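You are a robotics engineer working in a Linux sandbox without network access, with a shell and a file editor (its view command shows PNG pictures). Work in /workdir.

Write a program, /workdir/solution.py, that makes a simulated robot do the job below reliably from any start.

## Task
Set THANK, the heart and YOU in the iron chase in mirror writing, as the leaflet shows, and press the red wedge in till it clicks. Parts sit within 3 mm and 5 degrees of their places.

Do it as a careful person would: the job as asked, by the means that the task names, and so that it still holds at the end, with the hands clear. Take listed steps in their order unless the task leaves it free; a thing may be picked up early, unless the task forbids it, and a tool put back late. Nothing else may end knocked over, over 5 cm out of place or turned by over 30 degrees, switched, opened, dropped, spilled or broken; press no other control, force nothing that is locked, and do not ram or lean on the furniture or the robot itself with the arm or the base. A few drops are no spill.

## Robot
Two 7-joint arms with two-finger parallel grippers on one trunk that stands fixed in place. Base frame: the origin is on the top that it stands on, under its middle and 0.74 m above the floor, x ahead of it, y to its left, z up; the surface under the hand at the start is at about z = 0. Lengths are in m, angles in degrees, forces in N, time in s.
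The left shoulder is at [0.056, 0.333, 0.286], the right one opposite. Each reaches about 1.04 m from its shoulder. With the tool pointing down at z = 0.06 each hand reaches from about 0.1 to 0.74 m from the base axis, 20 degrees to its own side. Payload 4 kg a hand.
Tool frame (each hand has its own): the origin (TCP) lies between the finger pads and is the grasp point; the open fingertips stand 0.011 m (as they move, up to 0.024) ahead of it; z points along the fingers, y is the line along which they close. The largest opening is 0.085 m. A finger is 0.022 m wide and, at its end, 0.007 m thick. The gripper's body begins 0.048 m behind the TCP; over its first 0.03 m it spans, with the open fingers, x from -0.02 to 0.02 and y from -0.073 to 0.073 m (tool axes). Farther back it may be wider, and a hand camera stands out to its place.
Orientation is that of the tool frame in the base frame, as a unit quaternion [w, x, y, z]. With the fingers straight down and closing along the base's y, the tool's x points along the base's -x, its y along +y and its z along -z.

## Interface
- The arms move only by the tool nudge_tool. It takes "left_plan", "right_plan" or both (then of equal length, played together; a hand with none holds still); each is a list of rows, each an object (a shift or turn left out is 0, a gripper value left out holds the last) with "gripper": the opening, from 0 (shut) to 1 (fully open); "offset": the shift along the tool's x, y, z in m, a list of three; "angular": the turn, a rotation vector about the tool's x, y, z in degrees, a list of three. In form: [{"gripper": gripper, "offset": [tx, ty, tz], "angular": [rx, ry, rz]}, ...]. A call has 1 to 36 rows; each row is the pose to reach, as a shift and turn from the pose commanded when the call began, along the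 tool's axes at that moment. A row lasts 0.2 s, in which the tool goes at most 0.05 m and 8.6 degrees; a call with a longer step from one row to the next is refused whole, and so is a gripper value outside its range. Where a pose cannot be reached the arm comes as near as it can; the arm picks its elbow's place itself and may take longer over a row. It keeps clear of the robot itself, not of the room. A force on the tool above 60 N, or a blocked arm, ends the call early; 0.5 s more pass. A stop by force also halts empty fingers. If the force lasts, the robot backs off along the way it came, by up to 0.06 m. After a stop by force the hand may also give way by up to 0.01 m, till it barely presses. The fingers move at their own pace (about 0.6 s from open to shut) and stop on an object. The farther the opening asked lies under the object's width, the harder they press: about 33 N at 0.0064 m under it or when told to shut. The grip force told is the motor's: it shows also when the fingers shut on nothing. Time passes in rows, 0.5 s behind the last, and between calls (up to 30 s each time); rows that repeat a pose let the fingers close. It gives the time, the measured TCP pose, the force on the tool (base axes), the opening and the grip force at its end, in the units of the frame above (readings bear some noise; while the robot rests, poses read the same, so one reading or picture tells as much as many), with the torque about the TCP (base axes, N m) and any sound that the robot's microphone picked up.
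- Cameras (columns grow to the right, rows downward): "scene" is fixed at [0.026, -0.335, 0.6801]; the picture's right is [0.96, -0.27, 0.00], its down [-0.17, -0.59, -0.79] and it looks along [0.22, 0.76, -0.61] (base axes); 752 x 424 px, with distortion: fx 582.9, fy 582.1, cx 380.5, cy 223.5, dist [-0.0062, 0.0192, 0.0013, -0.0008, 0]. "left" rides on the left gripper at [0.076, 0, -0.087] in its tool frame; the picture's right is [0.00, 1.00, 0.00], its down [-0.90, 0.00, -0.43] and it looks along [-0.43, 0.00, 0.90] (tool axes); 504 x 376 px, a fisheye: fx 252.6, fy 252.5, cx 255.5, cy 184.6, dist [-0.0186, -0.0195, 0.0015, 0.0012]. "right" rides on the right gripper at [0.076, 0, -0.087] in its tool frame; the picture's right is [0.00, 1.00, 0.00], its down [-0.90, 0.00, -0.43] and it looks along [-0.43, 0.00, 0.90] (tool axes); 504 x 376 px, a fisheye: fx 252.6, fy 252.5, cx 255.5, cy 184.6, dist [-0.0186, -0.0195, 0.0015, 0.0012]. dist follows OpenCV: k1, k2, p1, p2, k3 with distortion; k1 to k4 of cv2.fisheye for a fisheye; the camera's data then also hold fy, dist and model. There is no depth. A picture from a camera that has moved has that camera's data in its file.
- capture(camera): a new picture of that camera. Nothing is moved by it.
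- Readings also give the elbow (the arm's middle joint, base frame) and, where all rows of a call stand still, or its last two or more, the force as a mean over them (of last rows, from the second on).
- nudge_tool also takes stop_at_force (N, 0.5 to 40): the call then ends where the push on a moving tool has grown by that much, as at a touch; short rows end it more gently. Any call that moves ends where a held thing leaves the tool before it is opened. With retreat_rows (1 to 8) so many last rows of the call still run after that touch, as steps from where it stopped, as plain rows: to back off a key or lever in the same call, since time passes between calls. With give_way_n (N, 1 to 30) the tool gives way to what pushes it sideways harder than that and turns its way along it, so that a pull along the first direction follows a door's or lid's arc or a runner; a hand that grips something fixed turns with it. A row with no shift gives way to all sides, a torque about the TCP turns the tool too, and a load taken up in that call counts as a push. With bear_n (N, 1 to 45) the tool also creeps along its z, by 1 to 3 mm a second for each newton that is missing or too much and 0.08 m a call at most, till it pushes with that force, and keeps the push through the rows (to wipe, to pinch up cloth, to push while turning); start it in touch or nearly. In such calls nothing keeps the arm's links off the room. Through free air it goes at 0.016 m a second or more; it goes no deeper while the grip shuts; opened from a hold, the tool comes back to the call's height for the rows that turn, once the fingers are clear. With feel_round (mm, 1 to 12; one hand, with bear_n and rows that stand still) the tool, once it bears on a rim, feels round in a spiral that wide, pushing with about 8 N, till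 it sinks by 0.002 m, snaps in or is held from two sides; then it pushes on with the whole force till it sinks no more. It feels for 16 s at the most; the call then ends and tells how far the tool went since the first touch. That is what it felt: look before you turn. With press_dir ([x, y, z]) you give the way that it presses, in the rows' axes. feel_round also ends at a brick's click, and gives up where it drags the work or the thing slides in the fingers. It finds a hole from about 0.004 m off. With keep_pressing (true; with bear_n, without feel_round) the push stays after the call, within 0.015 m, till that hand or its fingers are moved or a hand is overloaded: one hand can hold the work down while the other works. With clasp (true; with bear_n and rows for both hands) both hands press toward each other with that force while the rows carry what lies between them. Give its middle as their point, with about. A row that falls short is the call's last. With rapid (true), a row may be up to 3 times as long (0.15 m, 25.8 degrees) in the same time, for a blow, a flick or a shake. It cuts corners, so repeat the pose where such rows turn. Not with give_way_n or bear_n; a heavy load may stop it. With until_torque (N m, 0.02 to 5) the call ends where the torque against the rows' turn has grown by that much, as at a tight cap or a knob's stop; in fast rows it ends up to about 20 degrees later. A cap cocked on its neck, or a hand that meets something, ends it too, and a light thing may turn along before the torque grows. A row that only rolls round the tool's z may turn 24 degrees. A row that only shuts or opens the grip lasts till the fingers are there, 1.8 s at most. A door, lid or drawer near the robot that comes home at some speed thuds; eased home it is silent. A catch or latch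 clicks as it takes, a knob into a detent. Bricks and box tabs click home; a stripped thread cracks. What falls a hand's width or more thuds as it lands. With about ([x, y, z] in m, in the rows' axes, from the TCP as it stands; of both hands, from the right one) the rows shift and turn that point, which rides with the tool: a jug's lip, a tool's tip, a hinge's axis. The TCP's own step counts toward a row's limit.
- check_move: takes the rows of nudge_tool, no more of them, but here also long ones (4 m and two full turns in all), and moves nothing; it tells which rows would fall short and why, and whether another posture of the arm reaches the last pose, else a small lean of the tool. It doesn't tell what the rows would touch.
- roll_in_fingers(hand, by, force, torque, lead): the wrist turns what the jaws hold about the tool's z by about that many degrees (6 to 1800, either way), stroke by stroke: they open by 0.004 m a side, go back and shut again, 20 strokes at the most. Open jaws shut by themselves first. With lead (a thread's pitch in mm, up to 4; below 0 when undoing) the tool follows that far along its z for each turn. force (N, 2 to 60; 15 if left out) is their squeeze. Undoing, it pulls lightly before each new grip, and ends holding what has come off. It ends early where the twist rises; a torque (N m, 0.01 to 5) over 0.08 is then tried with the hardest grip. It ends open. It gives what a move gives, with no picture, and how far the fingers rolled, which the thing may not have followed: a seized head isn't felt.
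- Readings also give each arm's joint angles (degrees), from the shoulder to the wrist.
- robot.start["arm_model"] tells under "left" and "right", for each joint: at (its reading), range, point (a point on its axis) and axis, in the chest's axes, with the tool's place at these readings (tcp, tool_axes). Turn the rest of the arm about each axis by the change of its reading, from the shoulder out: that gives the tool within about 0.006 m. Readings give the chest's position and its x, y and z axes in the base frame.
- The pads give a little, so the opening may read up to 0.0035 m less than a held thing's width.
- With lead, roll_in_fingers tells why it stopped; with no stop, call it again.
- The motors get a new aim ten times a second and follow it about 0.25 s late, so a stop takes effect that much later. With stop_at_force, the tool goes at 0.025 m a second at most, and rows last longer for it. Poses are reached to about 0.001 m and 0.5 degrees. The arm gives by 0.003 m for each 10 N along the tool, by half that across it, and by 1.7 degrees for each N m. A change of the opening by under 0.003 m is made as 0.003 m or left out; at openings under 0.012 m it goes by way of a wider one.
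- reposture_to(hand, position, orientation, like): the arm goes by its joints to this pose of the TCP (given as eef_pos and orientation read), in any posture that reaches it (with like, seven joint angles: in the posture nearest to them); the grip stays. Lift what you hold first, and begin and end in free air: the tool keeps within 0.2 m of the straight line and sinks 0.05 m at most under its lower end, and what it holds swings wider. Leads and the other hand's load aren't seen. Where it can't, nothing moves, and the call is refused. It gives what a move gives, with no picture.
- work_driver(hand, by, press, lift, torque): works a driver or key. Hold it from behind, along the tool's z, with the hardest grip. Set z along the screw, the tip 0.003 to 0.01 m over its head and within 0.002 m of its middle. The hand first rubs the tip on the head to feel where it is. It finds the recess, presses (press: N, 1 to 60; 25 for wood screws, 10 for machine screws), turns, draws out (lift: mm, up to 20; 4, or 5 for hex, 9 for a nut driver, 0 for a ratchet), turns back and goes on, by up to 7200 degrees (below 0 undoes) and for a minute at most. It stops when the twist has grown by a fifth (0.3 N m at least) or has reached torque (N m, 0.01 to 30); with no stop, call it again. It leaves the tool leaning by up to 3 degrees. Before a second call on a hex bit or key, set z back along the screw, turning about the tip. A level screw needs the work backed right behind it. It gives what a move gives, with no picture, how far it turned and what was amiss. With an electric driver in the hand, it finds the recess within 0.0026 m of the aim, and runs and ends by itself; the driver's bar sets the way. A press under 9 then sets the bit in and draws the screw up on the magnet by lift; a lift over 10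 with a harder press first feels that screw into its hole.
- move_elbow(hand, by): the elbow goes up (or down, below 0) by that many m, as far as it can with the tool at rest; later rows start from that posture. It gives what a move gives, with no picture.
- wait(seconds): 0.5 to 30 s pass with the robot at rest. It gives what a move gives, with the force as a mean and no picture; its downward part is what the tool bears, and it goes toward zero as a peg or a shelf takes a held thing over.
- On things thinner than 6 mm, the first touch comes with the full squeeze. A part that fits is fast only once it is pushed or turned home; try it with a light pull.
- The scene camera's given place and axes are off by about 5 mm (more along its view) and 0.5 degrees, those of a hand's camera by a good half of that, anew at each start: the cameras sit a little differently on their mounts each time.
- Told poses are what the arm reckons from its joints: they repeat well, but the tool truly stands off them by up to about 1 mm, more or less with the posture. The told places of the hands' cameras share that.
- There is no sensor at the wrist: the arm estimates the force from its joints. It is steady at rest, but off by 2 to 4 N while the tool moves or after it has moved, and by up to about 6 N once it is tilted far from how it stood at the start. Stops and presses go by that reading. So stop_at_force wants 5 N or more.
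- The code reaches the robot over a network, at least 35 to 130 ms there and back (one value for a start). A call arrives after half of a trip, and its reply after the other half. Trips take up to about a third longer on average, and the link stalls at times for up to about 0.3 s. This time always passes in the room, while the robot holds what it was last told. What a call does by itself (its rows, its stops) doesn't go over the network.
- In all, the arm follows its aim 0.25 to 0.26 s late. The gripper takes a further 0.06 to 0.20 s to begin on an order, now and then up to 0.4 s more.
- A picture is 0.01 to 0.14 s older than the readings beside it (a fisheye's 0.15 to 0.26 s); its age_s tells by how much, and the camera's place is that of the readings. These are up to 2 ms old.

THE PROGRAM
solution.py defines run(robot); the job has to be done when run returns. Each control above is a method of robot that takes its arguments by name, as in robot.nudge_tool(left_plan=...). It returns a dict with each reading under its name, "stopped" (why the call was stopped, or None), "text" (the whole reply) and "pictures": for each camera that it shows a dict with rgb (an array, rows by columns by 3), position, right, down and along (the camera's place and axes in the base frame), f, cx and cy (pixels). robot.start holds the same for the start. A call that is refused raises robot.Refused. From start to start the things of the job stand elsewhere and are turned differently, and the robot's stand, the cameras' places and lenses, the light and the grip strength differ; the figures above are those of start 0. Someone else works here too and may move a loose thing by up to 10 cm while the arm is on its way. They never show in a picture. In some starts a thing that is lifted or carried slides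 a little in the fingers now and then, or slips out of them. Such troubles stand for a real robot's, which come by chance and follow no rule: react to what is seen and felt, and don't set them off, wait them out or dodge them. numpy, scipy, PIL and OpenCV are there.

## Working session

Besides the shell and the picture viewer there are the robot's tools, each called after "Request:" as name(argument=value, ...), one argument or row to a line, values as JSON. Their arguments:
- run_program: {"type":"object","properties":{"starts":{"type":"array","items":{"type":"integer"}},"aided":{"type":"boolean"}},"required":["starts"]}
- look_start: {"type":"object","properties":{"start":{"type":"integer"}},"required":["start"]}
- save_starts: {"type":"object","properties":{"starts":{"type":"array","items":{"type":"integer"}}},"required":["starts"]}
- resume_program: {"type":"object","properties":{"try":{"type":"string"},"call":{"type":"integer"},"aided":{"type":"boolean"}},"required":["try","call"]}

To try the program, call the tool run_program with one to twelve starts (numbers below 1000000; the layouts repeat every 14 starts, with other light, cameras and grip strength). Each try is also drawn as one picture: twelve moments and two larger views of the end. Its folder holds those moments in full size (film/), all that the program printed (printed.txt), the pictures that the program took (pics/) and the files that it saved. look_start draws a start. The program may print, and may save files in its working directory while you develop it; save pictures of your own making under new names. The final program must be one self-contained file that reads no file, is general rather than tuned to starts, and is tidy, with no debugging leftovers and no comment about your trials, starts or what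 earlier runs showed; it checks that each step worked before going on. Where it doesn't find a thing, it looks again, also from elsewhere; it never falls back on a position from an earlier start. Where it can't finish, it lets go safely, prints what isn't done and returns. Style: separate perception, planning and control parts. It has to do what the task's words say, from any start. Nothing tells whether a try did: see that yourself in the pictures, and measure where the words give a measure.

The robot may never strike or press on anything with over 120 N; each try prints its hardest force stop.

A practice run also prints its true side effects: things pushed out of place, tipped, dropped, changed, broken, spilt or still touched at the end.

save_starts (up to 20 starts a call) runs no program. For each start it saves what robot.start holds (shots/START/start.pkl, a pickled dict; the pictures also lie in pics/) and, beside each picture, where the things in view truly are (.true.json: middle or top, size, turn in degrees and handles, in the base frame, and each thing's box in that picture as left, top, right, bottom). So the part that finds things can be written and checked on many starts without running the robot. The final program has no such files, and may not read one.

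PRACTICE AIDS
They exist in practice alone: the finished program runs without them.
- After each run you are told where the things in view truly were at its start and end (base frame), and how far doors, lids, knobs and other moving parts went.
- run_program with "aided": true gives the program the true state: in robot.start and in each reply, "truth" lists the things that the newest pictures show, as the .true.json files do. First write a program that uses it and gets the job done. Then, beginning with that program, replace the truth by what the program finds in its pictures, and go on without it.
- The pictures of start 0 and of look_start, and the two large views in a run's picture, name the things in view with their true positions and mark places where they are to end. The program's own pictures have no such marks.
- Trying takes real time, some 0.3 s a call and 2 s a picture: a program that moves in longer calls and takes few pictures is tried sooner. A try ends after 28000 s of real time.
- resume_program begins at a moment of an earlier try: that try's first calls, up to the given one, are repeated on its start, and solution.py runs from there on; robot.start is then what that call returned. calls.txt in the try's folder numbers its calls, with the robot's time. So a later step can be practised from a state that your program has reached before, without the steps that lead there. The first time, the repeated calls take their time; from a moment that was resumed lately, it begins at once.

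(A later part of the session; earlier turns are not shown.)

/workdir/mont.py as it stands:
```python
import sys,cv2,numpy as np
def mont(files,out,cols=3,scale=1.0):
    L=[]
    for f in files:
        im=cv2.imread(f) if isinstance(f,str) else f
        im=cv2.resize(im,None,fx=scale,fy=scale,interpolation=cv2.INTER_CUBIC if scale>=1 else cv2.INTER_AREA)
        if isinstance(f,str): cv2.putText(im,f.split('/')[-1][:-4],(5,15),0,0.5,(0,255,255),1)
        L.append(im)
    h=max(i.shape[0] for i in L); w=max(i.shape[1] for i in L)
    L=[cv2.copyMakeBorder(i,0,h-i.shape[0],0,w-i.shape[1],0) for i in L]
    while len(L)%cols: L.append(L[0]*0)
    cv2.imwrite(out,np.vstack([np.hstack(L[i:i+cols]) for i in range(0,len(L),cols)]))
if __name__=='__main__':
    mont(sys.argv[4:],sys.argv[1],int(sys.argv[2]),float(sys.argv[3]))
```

View /workdir/v/m.png

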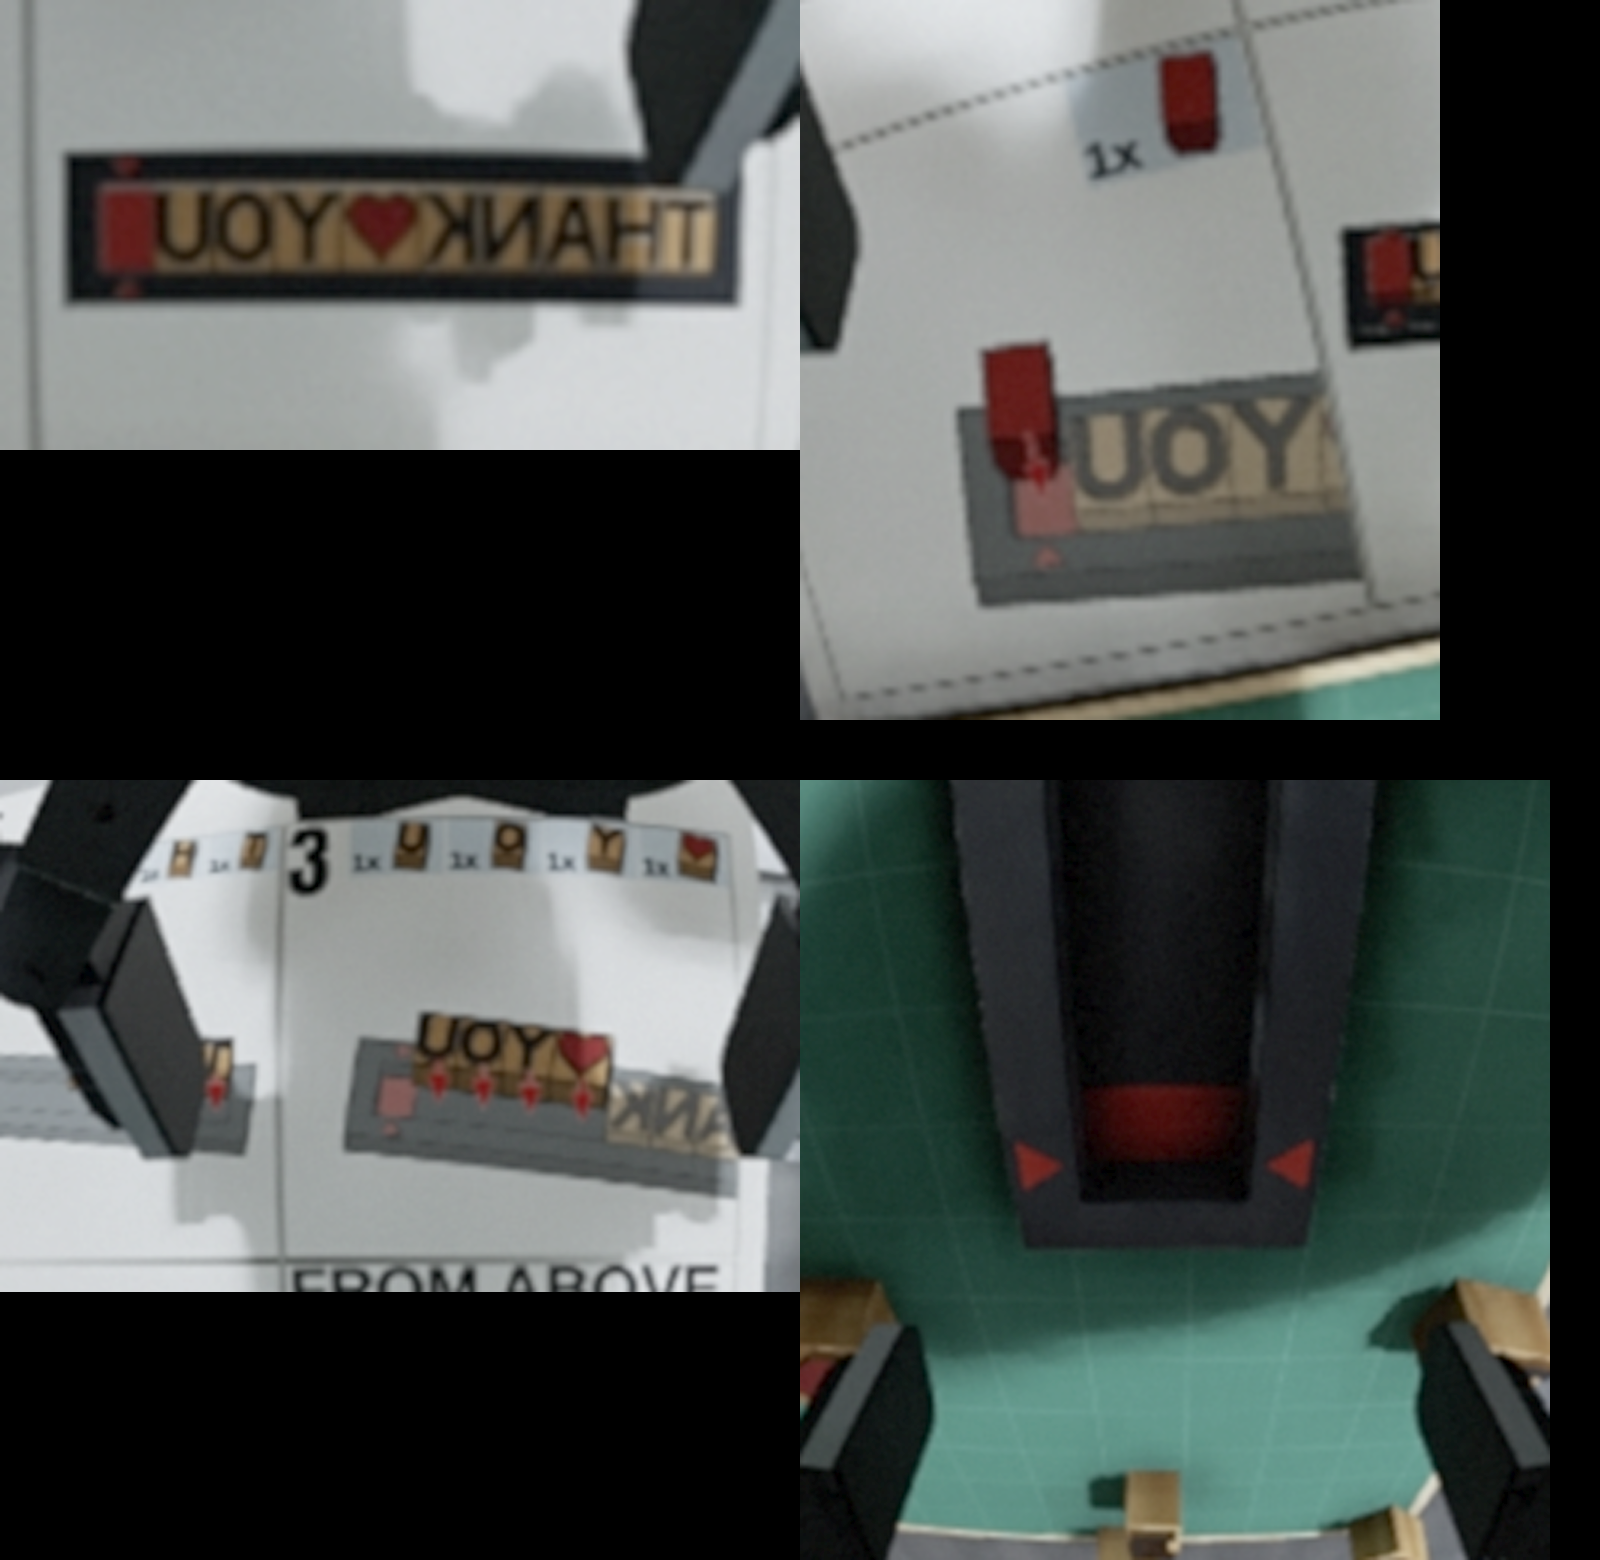

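View /workdir/runs/003_start0/film.png

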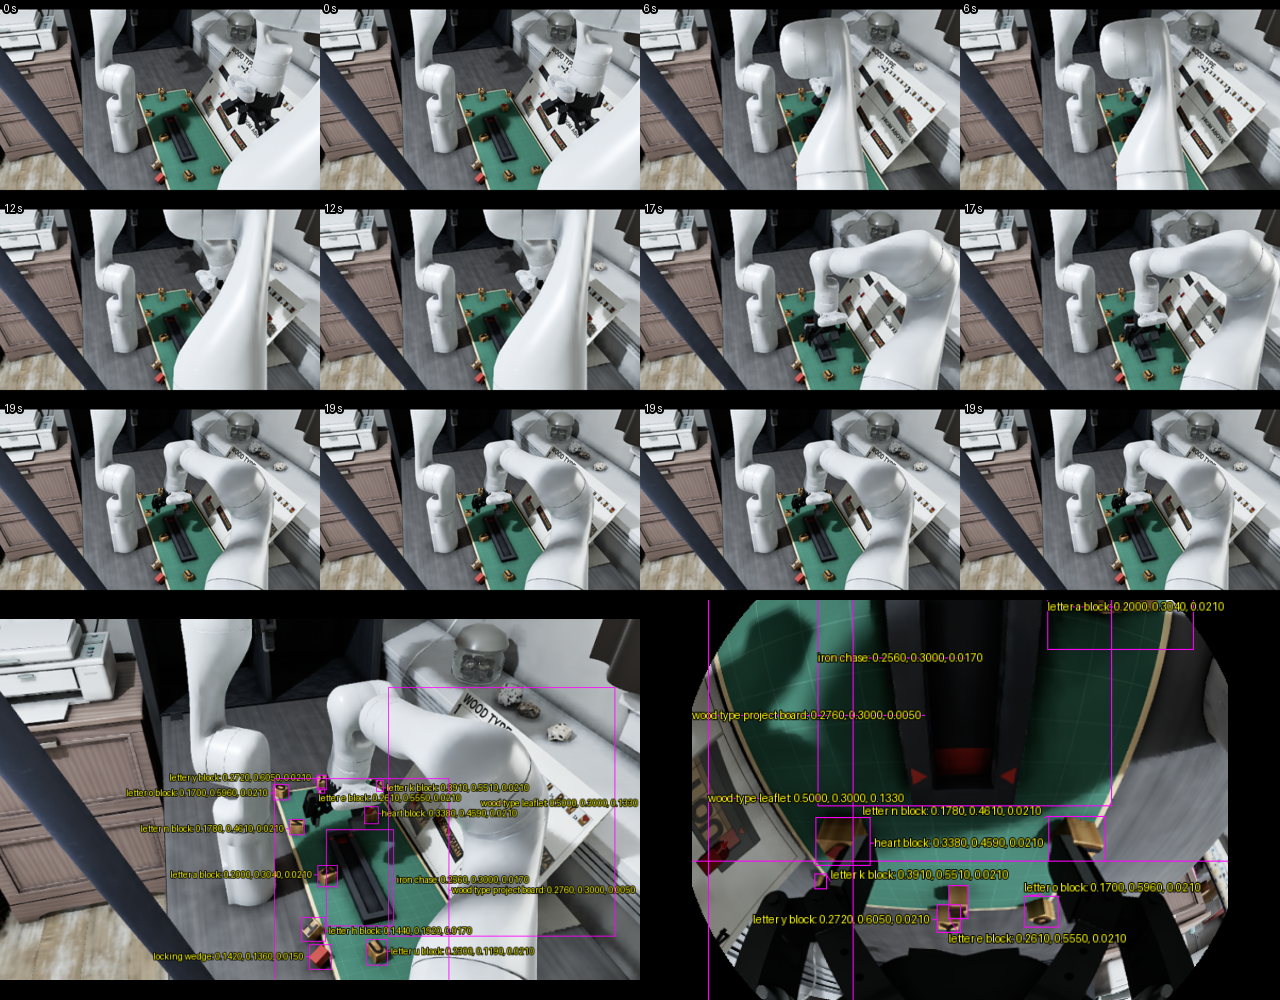

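```bash
cd /workdir; cat > dev.py <<'E'
import os, pickle, math
import numpy as np
from scipy.spatial.transform import Rotation as Rot
DOWN=np.diag([-1.,1,-1])
def E(seq,a): return Rot.from_euler(seq,a,degrees=True).as_matrix()
def pose(r, hand):
    q = r[hand+'_orientation']
    return np.array(r[hand+'_eef_pos']), Rot.from_quat([q[1],q[2],q[3],q[0]]).as_matrix()
def rows_to(p0,R0,p1,R1,g=None,step=0.04,ang=7.5):
    d = R0.T@(np.array(p1)-p0); rv = Rot.from_matrix(R0.T@R1).as_rotvec(degrees=True)
    n = max(1,math.ceil(np.linalg.norm(d)/step), math.ceil(np.linalg.norm(rv)/ang))
    rows=[{'offset':(d*(i+1)/n).tolist(),'angular':(rv*(i+1)/n).tolist()} for i in range(n)]
    if g is not None:
        for r in rows: r['gripper']=g
    return rows
class Dev:
    def __init__(s,robot):
        s.robot=robot; s.r=robot.start; s.shots=[]
    def go(s,hand,p,R=None,g=None,step=0.04,quiet=True,**kw):
        p0,R0=pose(s.r,hand)
        if R is None: R=R0
        rows=rows_to(p0,R0,p,R,g,step)
        s.r=s.robot.nudge_tool(**{hand+'_plan':rows},**kw)
        p1,R1=pose(s.r,hand)
        e=np.linalg.norm(p1-p)
        if not quiet or e>0.004 or s.r['stopped']:
            print(hand,'to',np.round(p,4),'at',p1,'F',s.r[hand+'_ft_force'],'w',s.r[hand+'_gripper_width'],s.r[hand+'_grasp_force'],'q',s.r[hand+'_joint angles'],'stopped',s.r['stopped'],s.extra())
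        return s.r
    def extra(s):
        return {k:v for k,v in s.r.items() if not (k.startswith('left_') or k.startswith('right_') or k.startswith('chest') or 'joints allow' in k or k in('text','truth','pictures','stopped','clock'))}
    def check(s,hand,*poses,g=None):
        p0,R0=pose(s.r,hand)
        rows=[{'offset':(R0.T@(np.array(p)-p0)).tolist(),'angular':Rot.from_matrix(R0.T@R).as_rotvec(degrees=True).tolist()} for p,R in poses]
        if g is not None:
            for r in rows: r['gripper']=g
        c=s.robot.check_move(**{hand+'_plan':rows})
        return c
    def cap(s,cam,tag=''):
        r=s.robot.capture(camera=cam); p=dict(r['pictures'][cam]); p['cam']=cam; p['tag']=tag
        p['read']={k:v for k,v in s.r.items() if k not in('pictures','text','truth','arm_model')}; p['truth']=r.get('truth')
        s.shots.append(p); return p
    def save(s,name='shots.pkl'): pickle.dump(s.shots,open(name,'wb'))
    def truth(s,name):
        for t in s.robot.start['truth']:
            if name in t['name']: return t
E
cat > solution.py <<'E'
import sys; sys.path.insert(0,'/workdir')
from dev import *
def run(robot):
    d=Dev(robot)
    def over(hand,xy,yaw,tilt=np.eye(3),z=0.058,ahead=0.045,tag=''):
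        R=tilt@E('z',yaw)@DOWN
        p=np.array([xy[0],xy[1],z])-ahead*(E('z',yaw)@DOWN)[:,0]
        d.go(hand,p,R); d.cap(hand,tag)
    d.go('right',[0.3,0.0,0.15],DOWN)
    for n,xy in (('t',(0.258,-0.004)),('u',(0.23,0.119)),('s',(0.326,0.115))):
        for yaw in (0,60,120):
            if n=='s' and yaw==0: continue
            over('right',xy,yaw,tag=n)
    over('right',(0.144,0.192),90,tag='h');over('right',(0.144,0.192),130,tag='h')
    over('right',(0.142,0.136),130,tag='w');over('right',(0.142,0.136),90,tag='w');over('right',(0.142,0.136),50,tag='w')
    over('right',(0.21,0.304),90,tag='a');over('right',(0.21,0.304),50,tag='a')
    for y in (0.2,0.3): over('right',(0.256,y),90,tag='c',z=0.05)
    over('right',(0.256,0.39),90,E('x',18),tag='c',z=0.05,ahead=0.02)
    for y in (0.3,0.2): over('right',(0.256,y),10,tag='c',z=0.05)
    # touches
    R=E('z',90)@DOWN
    for g in (1,0.75,0.5,0.33,0.0):
        d.go('right',[0.3,0.05,0.045],R,g=g); d.go('right',[0.3,0.05,0.045],R,g=g); d.cap('right','fing')
        d.go('right',[0.3,0.05,0.01],R,step=0.002,stop_at_force=6,quiet=False)
        d.r=robot.wait(seconds=0.5); print('  rest',d.r['right_eef_pos'],d.r['right_ft_force'])
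    d.go('right',[0.3,0.05,0.08],R)
    for x,y in ((0.256,0.25),(0.256,0.187)):
        d.go('right',[x,y,0.06],R if y>0.2 else DOWN@np.eye(3) if False else R)
        d.go('right',[x,y,0.02],R,step=0.002,stop_at_force=6,quiet=False)
        d.r=robot.wait(seconds=0.5); print('  rest',d.r['right_eef_pos'],d.r['right_ft_force'])
        d.go('right',[x,y,0.08],R)
    d.go('right',[0.3,0.0,0.2],DOWN,g=1)
    d.go('left',[0.33,0.6,0.2],DOWN)
    for n,xy in (('k',(0.391,0.551)),('y',(0.272,0.605)),('e',(0.261,0.555)),('o',(0.17,0.596)),('heart',(0.338,0.459))):
        for yaw in (0,60):
            over('left',xy,yaw,tag=n,ahead=0.035 if n!='heart' else 0.02, z=0.058 if n!='heart' else 0.07)
    for yaw in (20,70): over('left',(0.178,0.461),yaw,E('y',8)@E('x',-8),tag='n')
    d.go('left',[0.3,0.55,0.2],DOWN)
    d.go('right',[0.27,0.2,0.1],DOWN)
    d.go('left',[0.27,0.36,0.2],E('x',-60)@E('z',-90)@DOWN); d.cap('left','grip');d.cap('scene','grip')
    d.go('right',[0.27,0.2,0.1],E('z',90)@DOWN); d.cap('left','grip');d.cap('scene','grip')
    d.go('right',[0.27,0.2,0.1],E('z',90)@DOWN,g=0.4);d.go('right',[0.27,0.2,0.1]); d.cap('left','grip')
    d.save()
E
```

```text
(no output)
```

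Request:
run_program(
  starts=[0],
)

```text
start 0: the program ran to its end; ended at 134 s after 112 calls; force stops 0; side effects: none; picture: runs/004_start0/film.png
truly, at the start (base frame, m): letter t block middle [0.258, -0.004, 0.021], turned 74.0 degrees; letter h block middle [0.144, 0.192, 0.017], turned 111.0 degrees; letter a block middle [0.2, 0.304, 0.021], turned 112.0 degrees; letter n block middle [0.178, 0.461, 0.021], turned -108.0 degrees; letter k block middle [0.391, 0.551, 0.021], turned 169.0 degrees; heart block middle [0.338, 0.459, 0.021], turned 90.0 degrees; letter y block middle [0.272, 0.605, 0.021], turned 177.0 degrees; letter o block middle [0.17, 0.596, 0.021], turned -140.0 degrees; letter u block middle [0.23, 0.119, 0.021], turned 14.0 degrees; locking wedge middle [0.142, 0.136, 0.015], turned 114.0 degrees; letter s block middle [0.326, 0.115, 0.021], turned -87.0 degrees; wood type leaflet middle [0.5, 0.3, 0.133], turned -90.0 degrees; iron chase middle [0.256, 0.3, 0.017], turned -90.0 degrees; wood type project board middle [0.276, 0.3, 0.005], turned -90.0 degrees; letter e block middle [0.261, 0.555, 0.021], turned -2.0 degrees; yellow rainbow t-shirt middle [0.294, -0.249, 0.033], its own corners (two of the hem, then the upper outer ends) [[0.228, -0.252, 0.002], [0.284, -0.254, 0.001], [0.322, -0.347, 0.001], [0.236, -0.171, 0.006]], the middle of its top edge [0.377, -0.255, 0.002], 20% lying open
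truly, at the end (base frame, m): letter t block middle [0.258, -0.004, 0.021], turned 74.0 degrees; letter h block middle [0.143, 0.192, 0.017], turned 110.0 degrees; letter a block middle [0.2, 0.304, 0.021], turned 112.0 degrees; letter n block middle [0.178, 0.461, 0.021], turned -108.0 degrees; heart block middle [0.338, 0.459, 0.021], turned 90.0 degrees; letter y block middle [0.272, 0.605, 0.021], turned 177.0 degrees; letter o block middle [0.17, 0.596, 0.021], turned -140.0 degrees; letter u block middle [0.23, 0.119, 0.021], turned 14.0 degrees; locking wedge middle [0.142, 0.136, 0.015], turned 114.0 degrees; letter s block middle [0.326, 0.115, 0.021], turned -87.0 degrees; iron chase middle [0.256, 0.3, 0.017], turned -90.0 degrees; wood type project board middle [0.276, 0.3, 0.005], turned -90.0 degrees; wood type leaflet middle [0.507, 0.3, 0.133], turned -92.0 degrees; letter e block middle [0.261, 0.555, 0.021], turned -2.0 degrees
, -97.3, 103.9, 87.7, 96.9, 147.9] stopped stopped in row 10 (right hand): the force on the tool changed by as much as was asked; the commanded pose now lies on the row's line, as far along as the tool got {'stopped in row 10 (right hand)': "the force on the tool changed by as much as was asked; the commanded pose now lies on the row's line, as far along as the tool got"}
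  rest [0.2994, 0.0504, 0.031] [0.9, -0.4, -0.1]
right to [0.3  0.05 0.01] at [0.3001 0.0502 0.0323] F [1.1, 0.2, 0.0] w 0.0279 0.1 q [17.7, 89.2, -97.3, 103.9, 87.4, 96.8, 148.5] stopped stopped in row 10 (right hand): the force on the tool changed by as much as was asked; the commanded pose now lies on the row's line, as far along as the tool got {'stopped in row 10 (right hand)': "the force on the tool changed by as much as was asked; the commanded pose now lies on the row's line, as far along as the tool got"}
  rest [0.3002, 0.0502, 0.0323] [1.3, 0.5, -0.2]
right to [0.3  0.05 0.01] at [0.3001 0.0503 0.0327] F [-0.6, 0.4, 0.6] w 0.0 25.5 q [17.6, 88.6, -96.6, 103.8, 87.0, 96.1, 148.1] stopped stopped in row 9 (right hand): the force on the tool changed by as much as was asked; the commanded pose now lies on the row's line, as far along as the tool got {'stopped in row 9 (right hand)': "the force on the tool changed by as much as was asked; the commanded pose now lies on the row's line, as far along as the tool got"}
  rest [0.3002, 0.0504, 0.0327] [-0.3, 0.5, 0.3]
right to [0.256 0.25  0.02 ] at [0.2564 0.2498 0.0377] F [0.1, -0.7, -0.4] w 0.0 23.4 q [44.6, 86.6, -93.3, 66.0, 88.3, 94.1, 159.1] stopped stopped in row 15 (right hand): the force on the tool changed by as much as was asked; the commanded pose now lies on the row's line, as far along as the tool got {'stopped in row 15 (right hand)': "the force on the tool changed by as much as was asked; the commanded pose now lies on the row's line, as far along as the tool got"}
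  rest [0.2563, 0.2499, 0.0377] [0.2, -0.9, 1.4]
right to [0.256 0.187 0.02 ] at [0.2556 0.187  0.0487] F [-0.2, 0.2, 1.1] w 0.0 25.4 q [37.1, 85.5, -94.2, 80.3, 86.1, 95.3, 152.0] stopped stopped in row 9 (right hand): the force on the tool changed by as much as was asked; the commanded pose now lies on the row's line, as far along as the tool got {'stopped in row 9 (right hand)': "the force on the tool changed by as much as was asked; the commanded pose now lies on the row's line, as far along as the tool got"}
  rest [0.2556, 0.187, 0.0487] [0.0, 0.3, 1.0]
```

```bash
cd /workdir; cut -c1-230 runs/004_start0/printed.txt; python3 - <<'E'
import pickle,cv2,numpy as np
from mont import mont
S=pickle.load(open('runs/004_start0/shots.pkl','rb'))
print([(i,s['tag'],s['read'][s['cam']+'_elbow'] if s['cam']!='scene' else 0) for i,s in enumerate(S)])
L=[]
for i,s in enumerate(S):
    im=s['rgb'][...,::-1].copy(); cv2.putText(im,f"{i} {s['tag']}",(5,15),0,0.5,(0,255,255),1); L.append(im)
mont(L[:20],'v/m.png',4,0.9); mont([l[:376,:504] if l.shape[1]==504 else cv2.resize(l,(504,284)) for l in L[20:]],'v/m2.png',4,0.9)
E
```

```text
right to [0.3035 0.154  0.058 ] at [0.3118 0.1537 0.0578] F [2.0, -0.3, 0.0] w 0.0852 0.0 q [29.6, 87.0, -98.3, 82.5, 88.1, 98.3, 175.5] stopped None {'right hand out of reach, approached as far as the arm can': 'row 8 (row 8: joi
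right to [0.256 0.41  0.05 ] at [0.2568 0.3435 0.0506] F [0.1, 0.2, -0.8] w 0.0852 0.1 q [60.8, 88.1, -103.1, 33.7, 100.1, 98.1, 175.4] stopped None {'right hand out of reach, approached as far as the arm can': 'row 1 (row 1: join
right to [0.3  0.05 0.01] at [0.2992 0.0505 0.0195] F [0.2, -1.1, 0.2] w 0.0852 0.3 q [17.7, 91.1, -97.1, 104.3, 89.4, 97.0, 148.2] stopped stopped in row 15 (right hand): the force on the tool changed by as much as was asked; the
  rest [0.2994, 0.0506, 0.0196] [0.2, -0.7, 0.2]
right to [0.3  0.05 0.01] at [0.2997 0.0501 0.0266] F [0.3, -1.2, 0.7] w 0.0645 0.3 q [17.7, 90.0, -97.1, 104.1, 88.3, 96.9, 147.9] stopped stopped in row 12 (right hand): the force on the tool changed by as much as was asked; the
  rest [0.2998, 0.0502, 0.0266] [0.6, -0.9, 0.4]
right to [0.3  0.05 0.01] at [0.2993 0.0504 0.031 ] F [0.8, -0.7, 0.4] w 0.042 0.0 q [17.7, 89.5, -97.3, 103.9, 87.7, 96.9, 147.9] stopped stopped in row 10 (right hand): the force on the tool changed by as much as was asked; the 
  rest [0.2994, 0.0504, 0.031] [0.9, -0.4, -0.1]
right to [0.3  0.05 0.01] at [0.3001 0.0502 0.0323] F [1.1, 0.2, 0.0] w 0.0279 0.1 q [17.7, 89.2, -97.3, 103.9, 87.4, 96.8, 148.5] stopped stopped in row 10 (right hand): the force on the tool changed by as much as was asked; the 
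  rest [0.3002, 0.0502, 0.0323] [1.3, 0.5, -0.2]
right to [0.3  0.05 0.01] at [0.3001 0.0503 0.0327] F [-0.6, 0.4, 0.6] w 0.0 25.5 q [17.6, 88.6, -96.6, 103.8, 87.0, 96.1, 148.1] stopped stopped in row 9 (right hand): the force on the tool changed by as much as was asked; the co
  rest [0.3002, 0.0504, 0.0327] [-0.3, 0.5, 0.3]
right to [0.256 0.25  0.02 ] at [0.2564 0.2498 0.0377] F [0.1, -0.7, -0.4] w 0.0 23.4 q [44.6, 86.6, -93.3, 66.0, 88.3, 94.1, 159.1] stopped stopped in row 15 (right hand): the force on the tool changed by as much as was asked; th
  rest [0.2563, 0.2499, 0.0377] [0.2, -0.9, 1.4]
right to [0.256 0.187 0.02 ] at [0.2556 0.187  0.0487] F [-0.2, 0.2, 1.1] w 0.0 25.4 q [37.1, 85.5, -94.2, 80.3, 86.1, 95.3, 152.0] stopped stopped in row 9 (right hand): the force on the tool changed by as much as was asked; the 
  rest [0.2556, 0.187, 0.0487] [0.0, 0.3, 1.0]
[(0, 't', [0.2099, -0.144, 0.633]), (1, 't', [0.2499, -0.154, 0.6169]), (2, 't', [0.4, -0.2, 0.497]), (3, 'u', [0.332, -0.1371, 0.5421]), (4, 'u', [0.3528, -0.1122, 0.4941]), (5, 'u', [0.3871, -0.0959, 0.4111]), (6, 's', [0.4142, -0.148, 0.4232]), (7, 's', [0.4311, -0.134, 0.3141]), (8, 'h', [0.3309, -0.0099, 0.3211]), (9, 'h', [0.324, -0.003, 0.3089]), (10, 'w', [0.3519, -0.027, 0.3059]), (11, 'w', [0.3609, -0.0369, 0.3111]), (12, 'w', [0.3801, -0.057, 0.3149]), (13, 'a', [0.2558, 0.0401, 0.326]), (14, 'a', [0.277, 0.029, 0.3231]), (15, 'c', [0.3688, -0.0448, 0.3101]), (16, 'c', [0.276, 0.0311, 0.3059]), (17, 'c', [0.276, 0.0311, 0.3059]), (18, 'c', [0.3221, -0.0, 0.296]), (19, 'c', [0.402, -0.085, 0.302]), (20, 'fing', [0.4641, -0.2109, 0.298]), (21, 'fing', [0.4641, -0.2141, 0.3051]), (22, 'fing', [0.464, -0.2151, 0.3069]), (23, 'fing', [0.4641, -0.2138, 0.307]), (24, 'fing', [0.464, -0.214, 0.308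]), (25, 'k', [0.2819, 0.4412, 0.625]), (26, 'k', [0.332, 0.3861, 0.602]), (27, 'y', [0.2562, 0.4541, 0.6371]), (28, 'y', [0.295, 0.4421, 0.6171]), (29, 'e', [0.246, 0.4259, 0.651]), (30, 'e', [0.282, 0.4168, 0.633]), (31, 'o', [0.198, 0.4718, 0.6569]), (32, 'o', [0.238, 0.4749, 0.6379]), (33, 'heart', [0.2611, 0.3429, 0.655]), (34, 'heart', [0.2918, 0.3049, 0.6359]), (35, 'n', [0.2639, 0.3899, 0.6489]), (36, 'n', [0.3021, 0.388, 0.6251]), (37, 'grip', [0.2459, 0.4822, 0.6308]), (38, 'grip', 0), (39, 'grip', [0.2459, 0.4811, 0.6318]), (40, 'grip', 0), (41, 'grip', [0.2459, 0.4811, 0.6318])]
```

View /workdir/v/m.png

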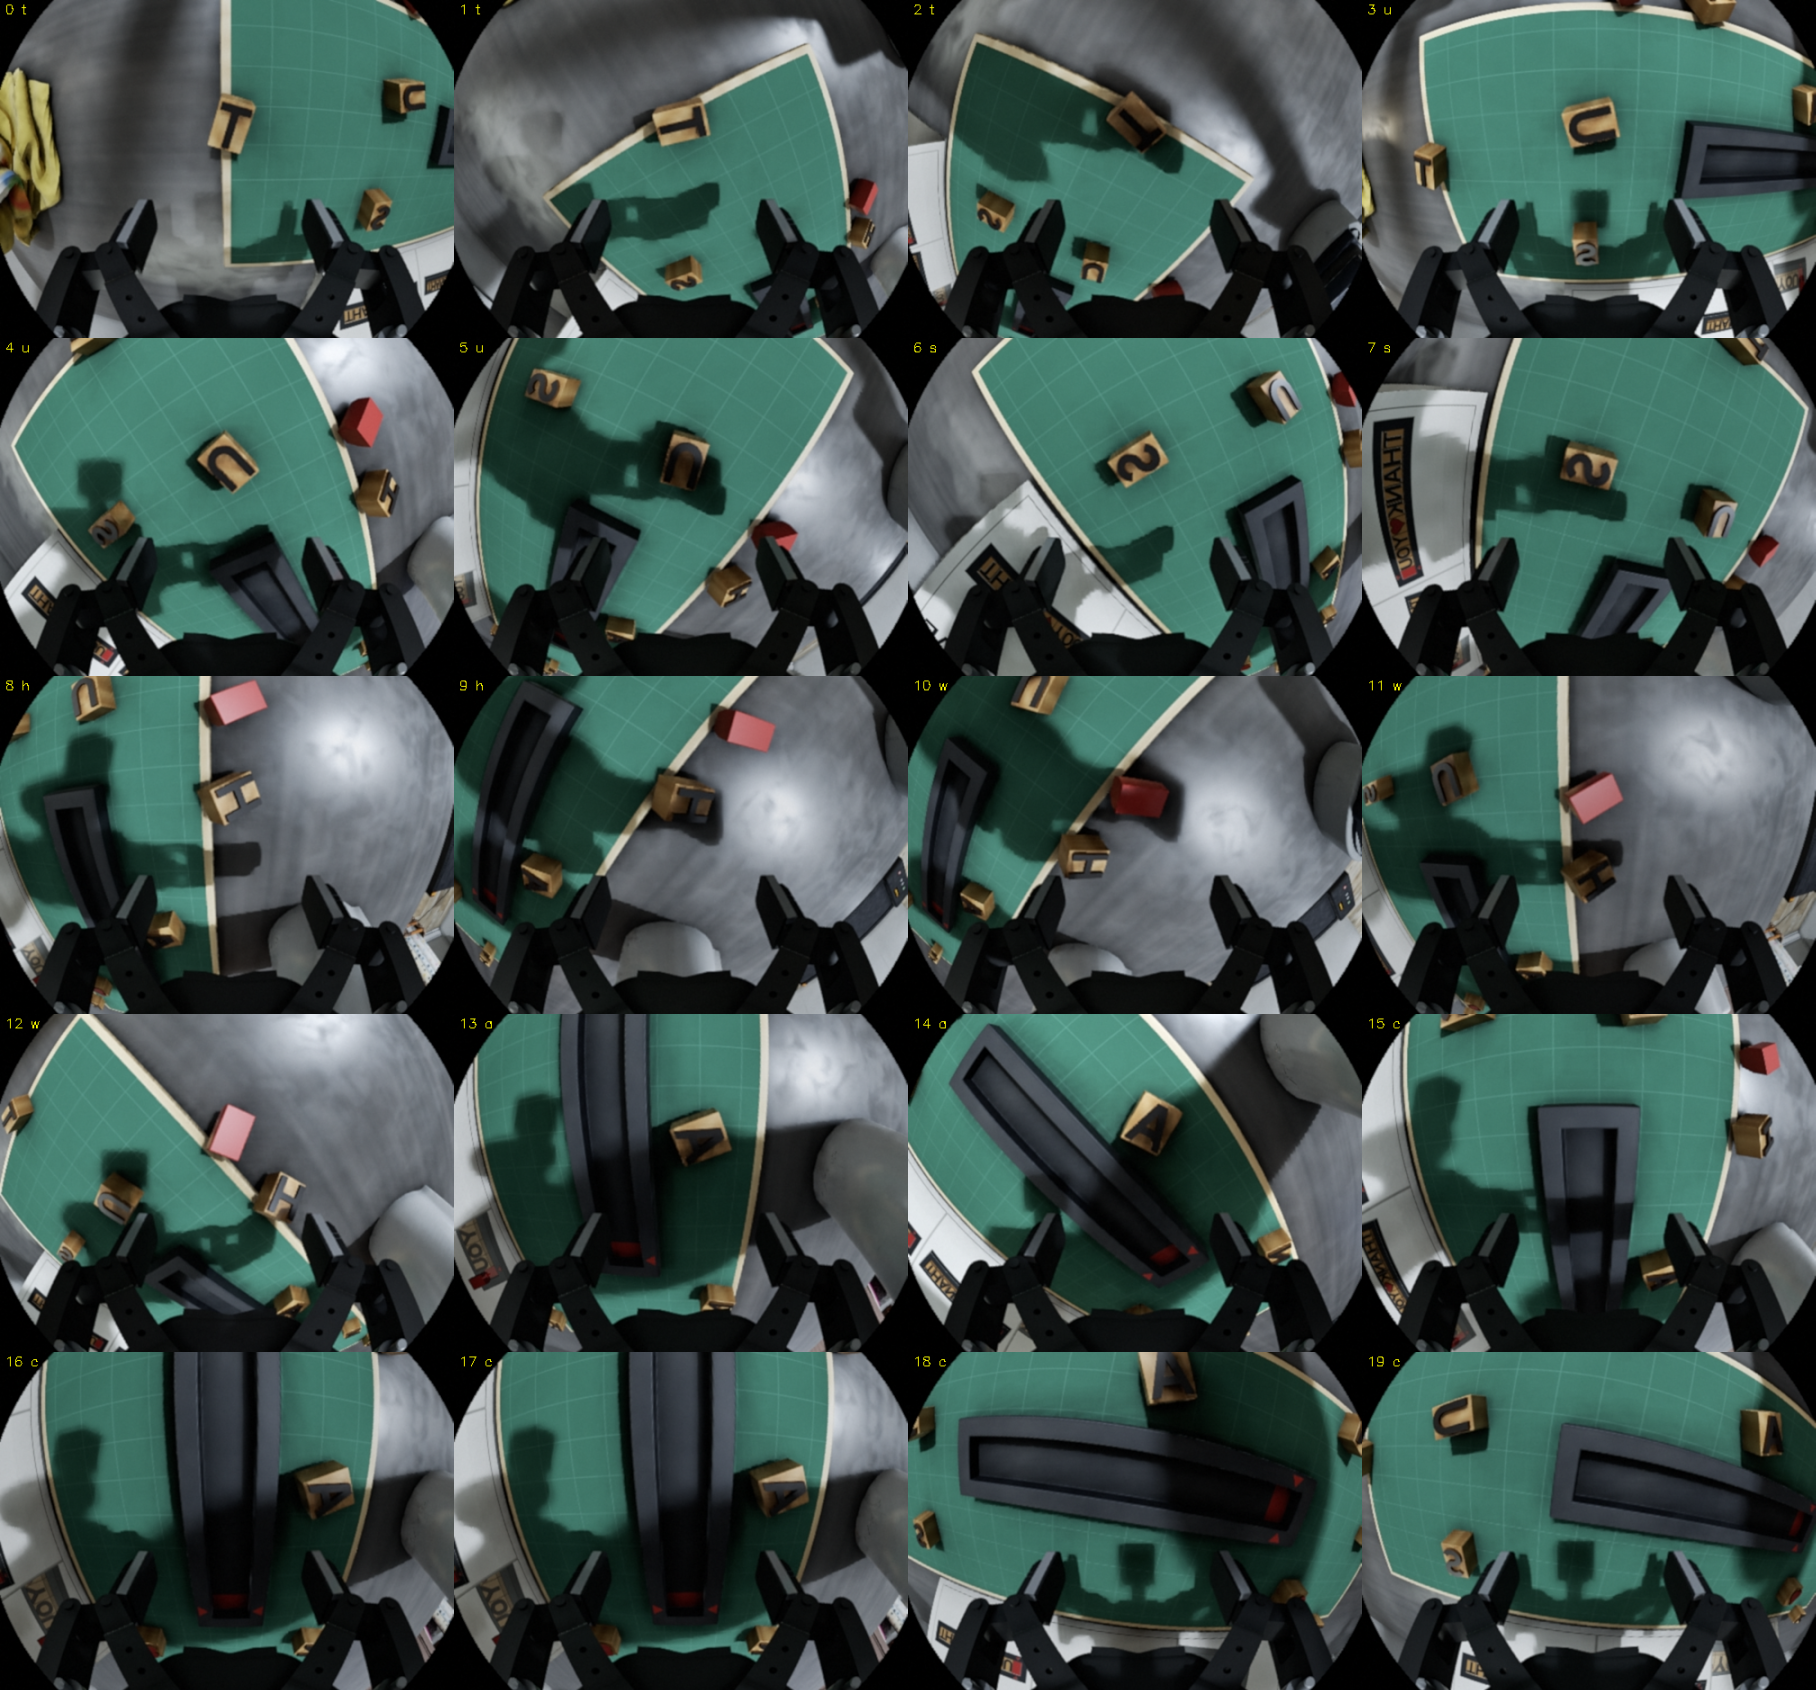

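View /workdir/v/m2.png

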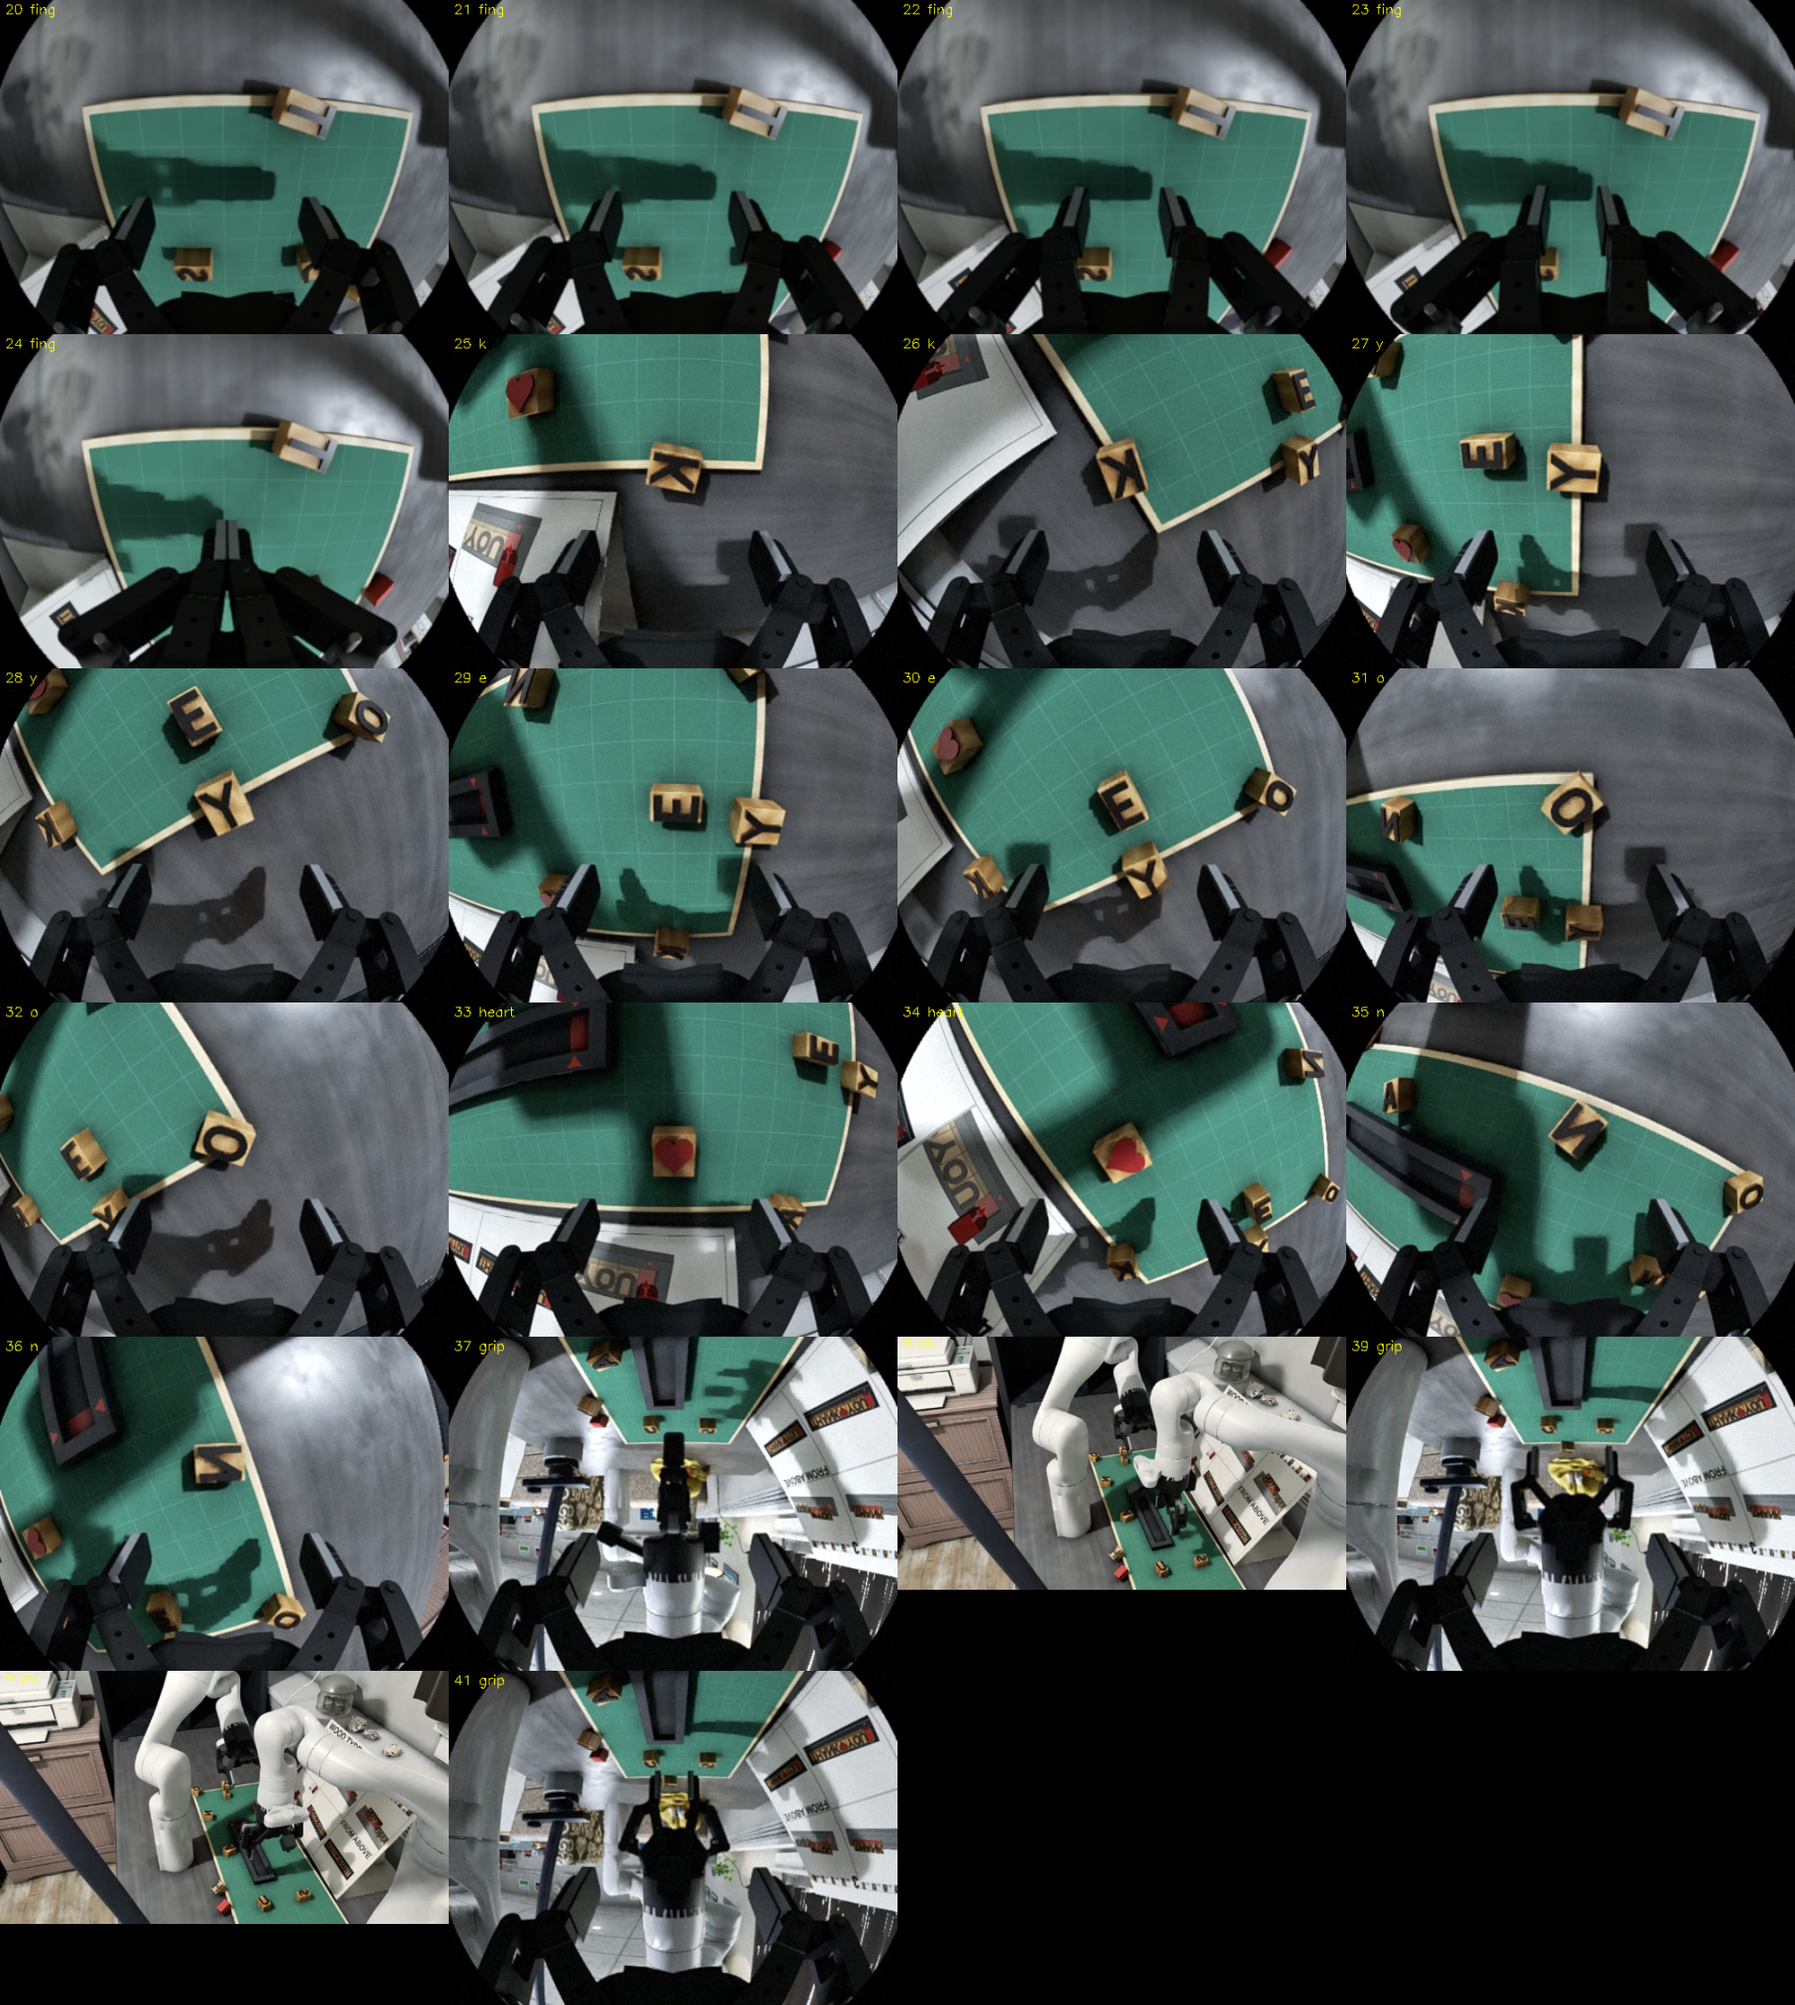

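```bash
cd /workdir; python3 - <<'E'
import pickle,cv2,numpy as np
from mont import mont
S=pickle.load(open('runs/004_start0/shots.pkl','rb'))
def crop(i,cx,cy,h,s):
    im=S[i]['rgb'][cy-h:cy+h,cx-h:cx+h,::-1]
    im=cv2.resize(im,None,fx=s,fy=s,interpolation=cv2.INTER_CUBIC)
    return (255*(im/255.)**0.8).astype('uint8')
mont([crop(0,255,140,50,4.5),crop(3,255,140,50,4.5),crop(8,255,135,50,4.5),crop(13,275,135,50,4.5),crop(25,255,150,50,4.5),crop(27,255,155,50,4.5),crop(33,255,170,50,4.5),crop(36,245,140,50,4.5),crop(15,255,130,75,3),crop(18,420,170,50,4.5),crop(4,400,130,75,3),crop(23,255,250,75,3)],'v/m.png',4)
mont([crop(37,255,220,130,3),crop(39,255,220,130,3)],'v/m2.png',2)
E
```

```text
(no output)
```

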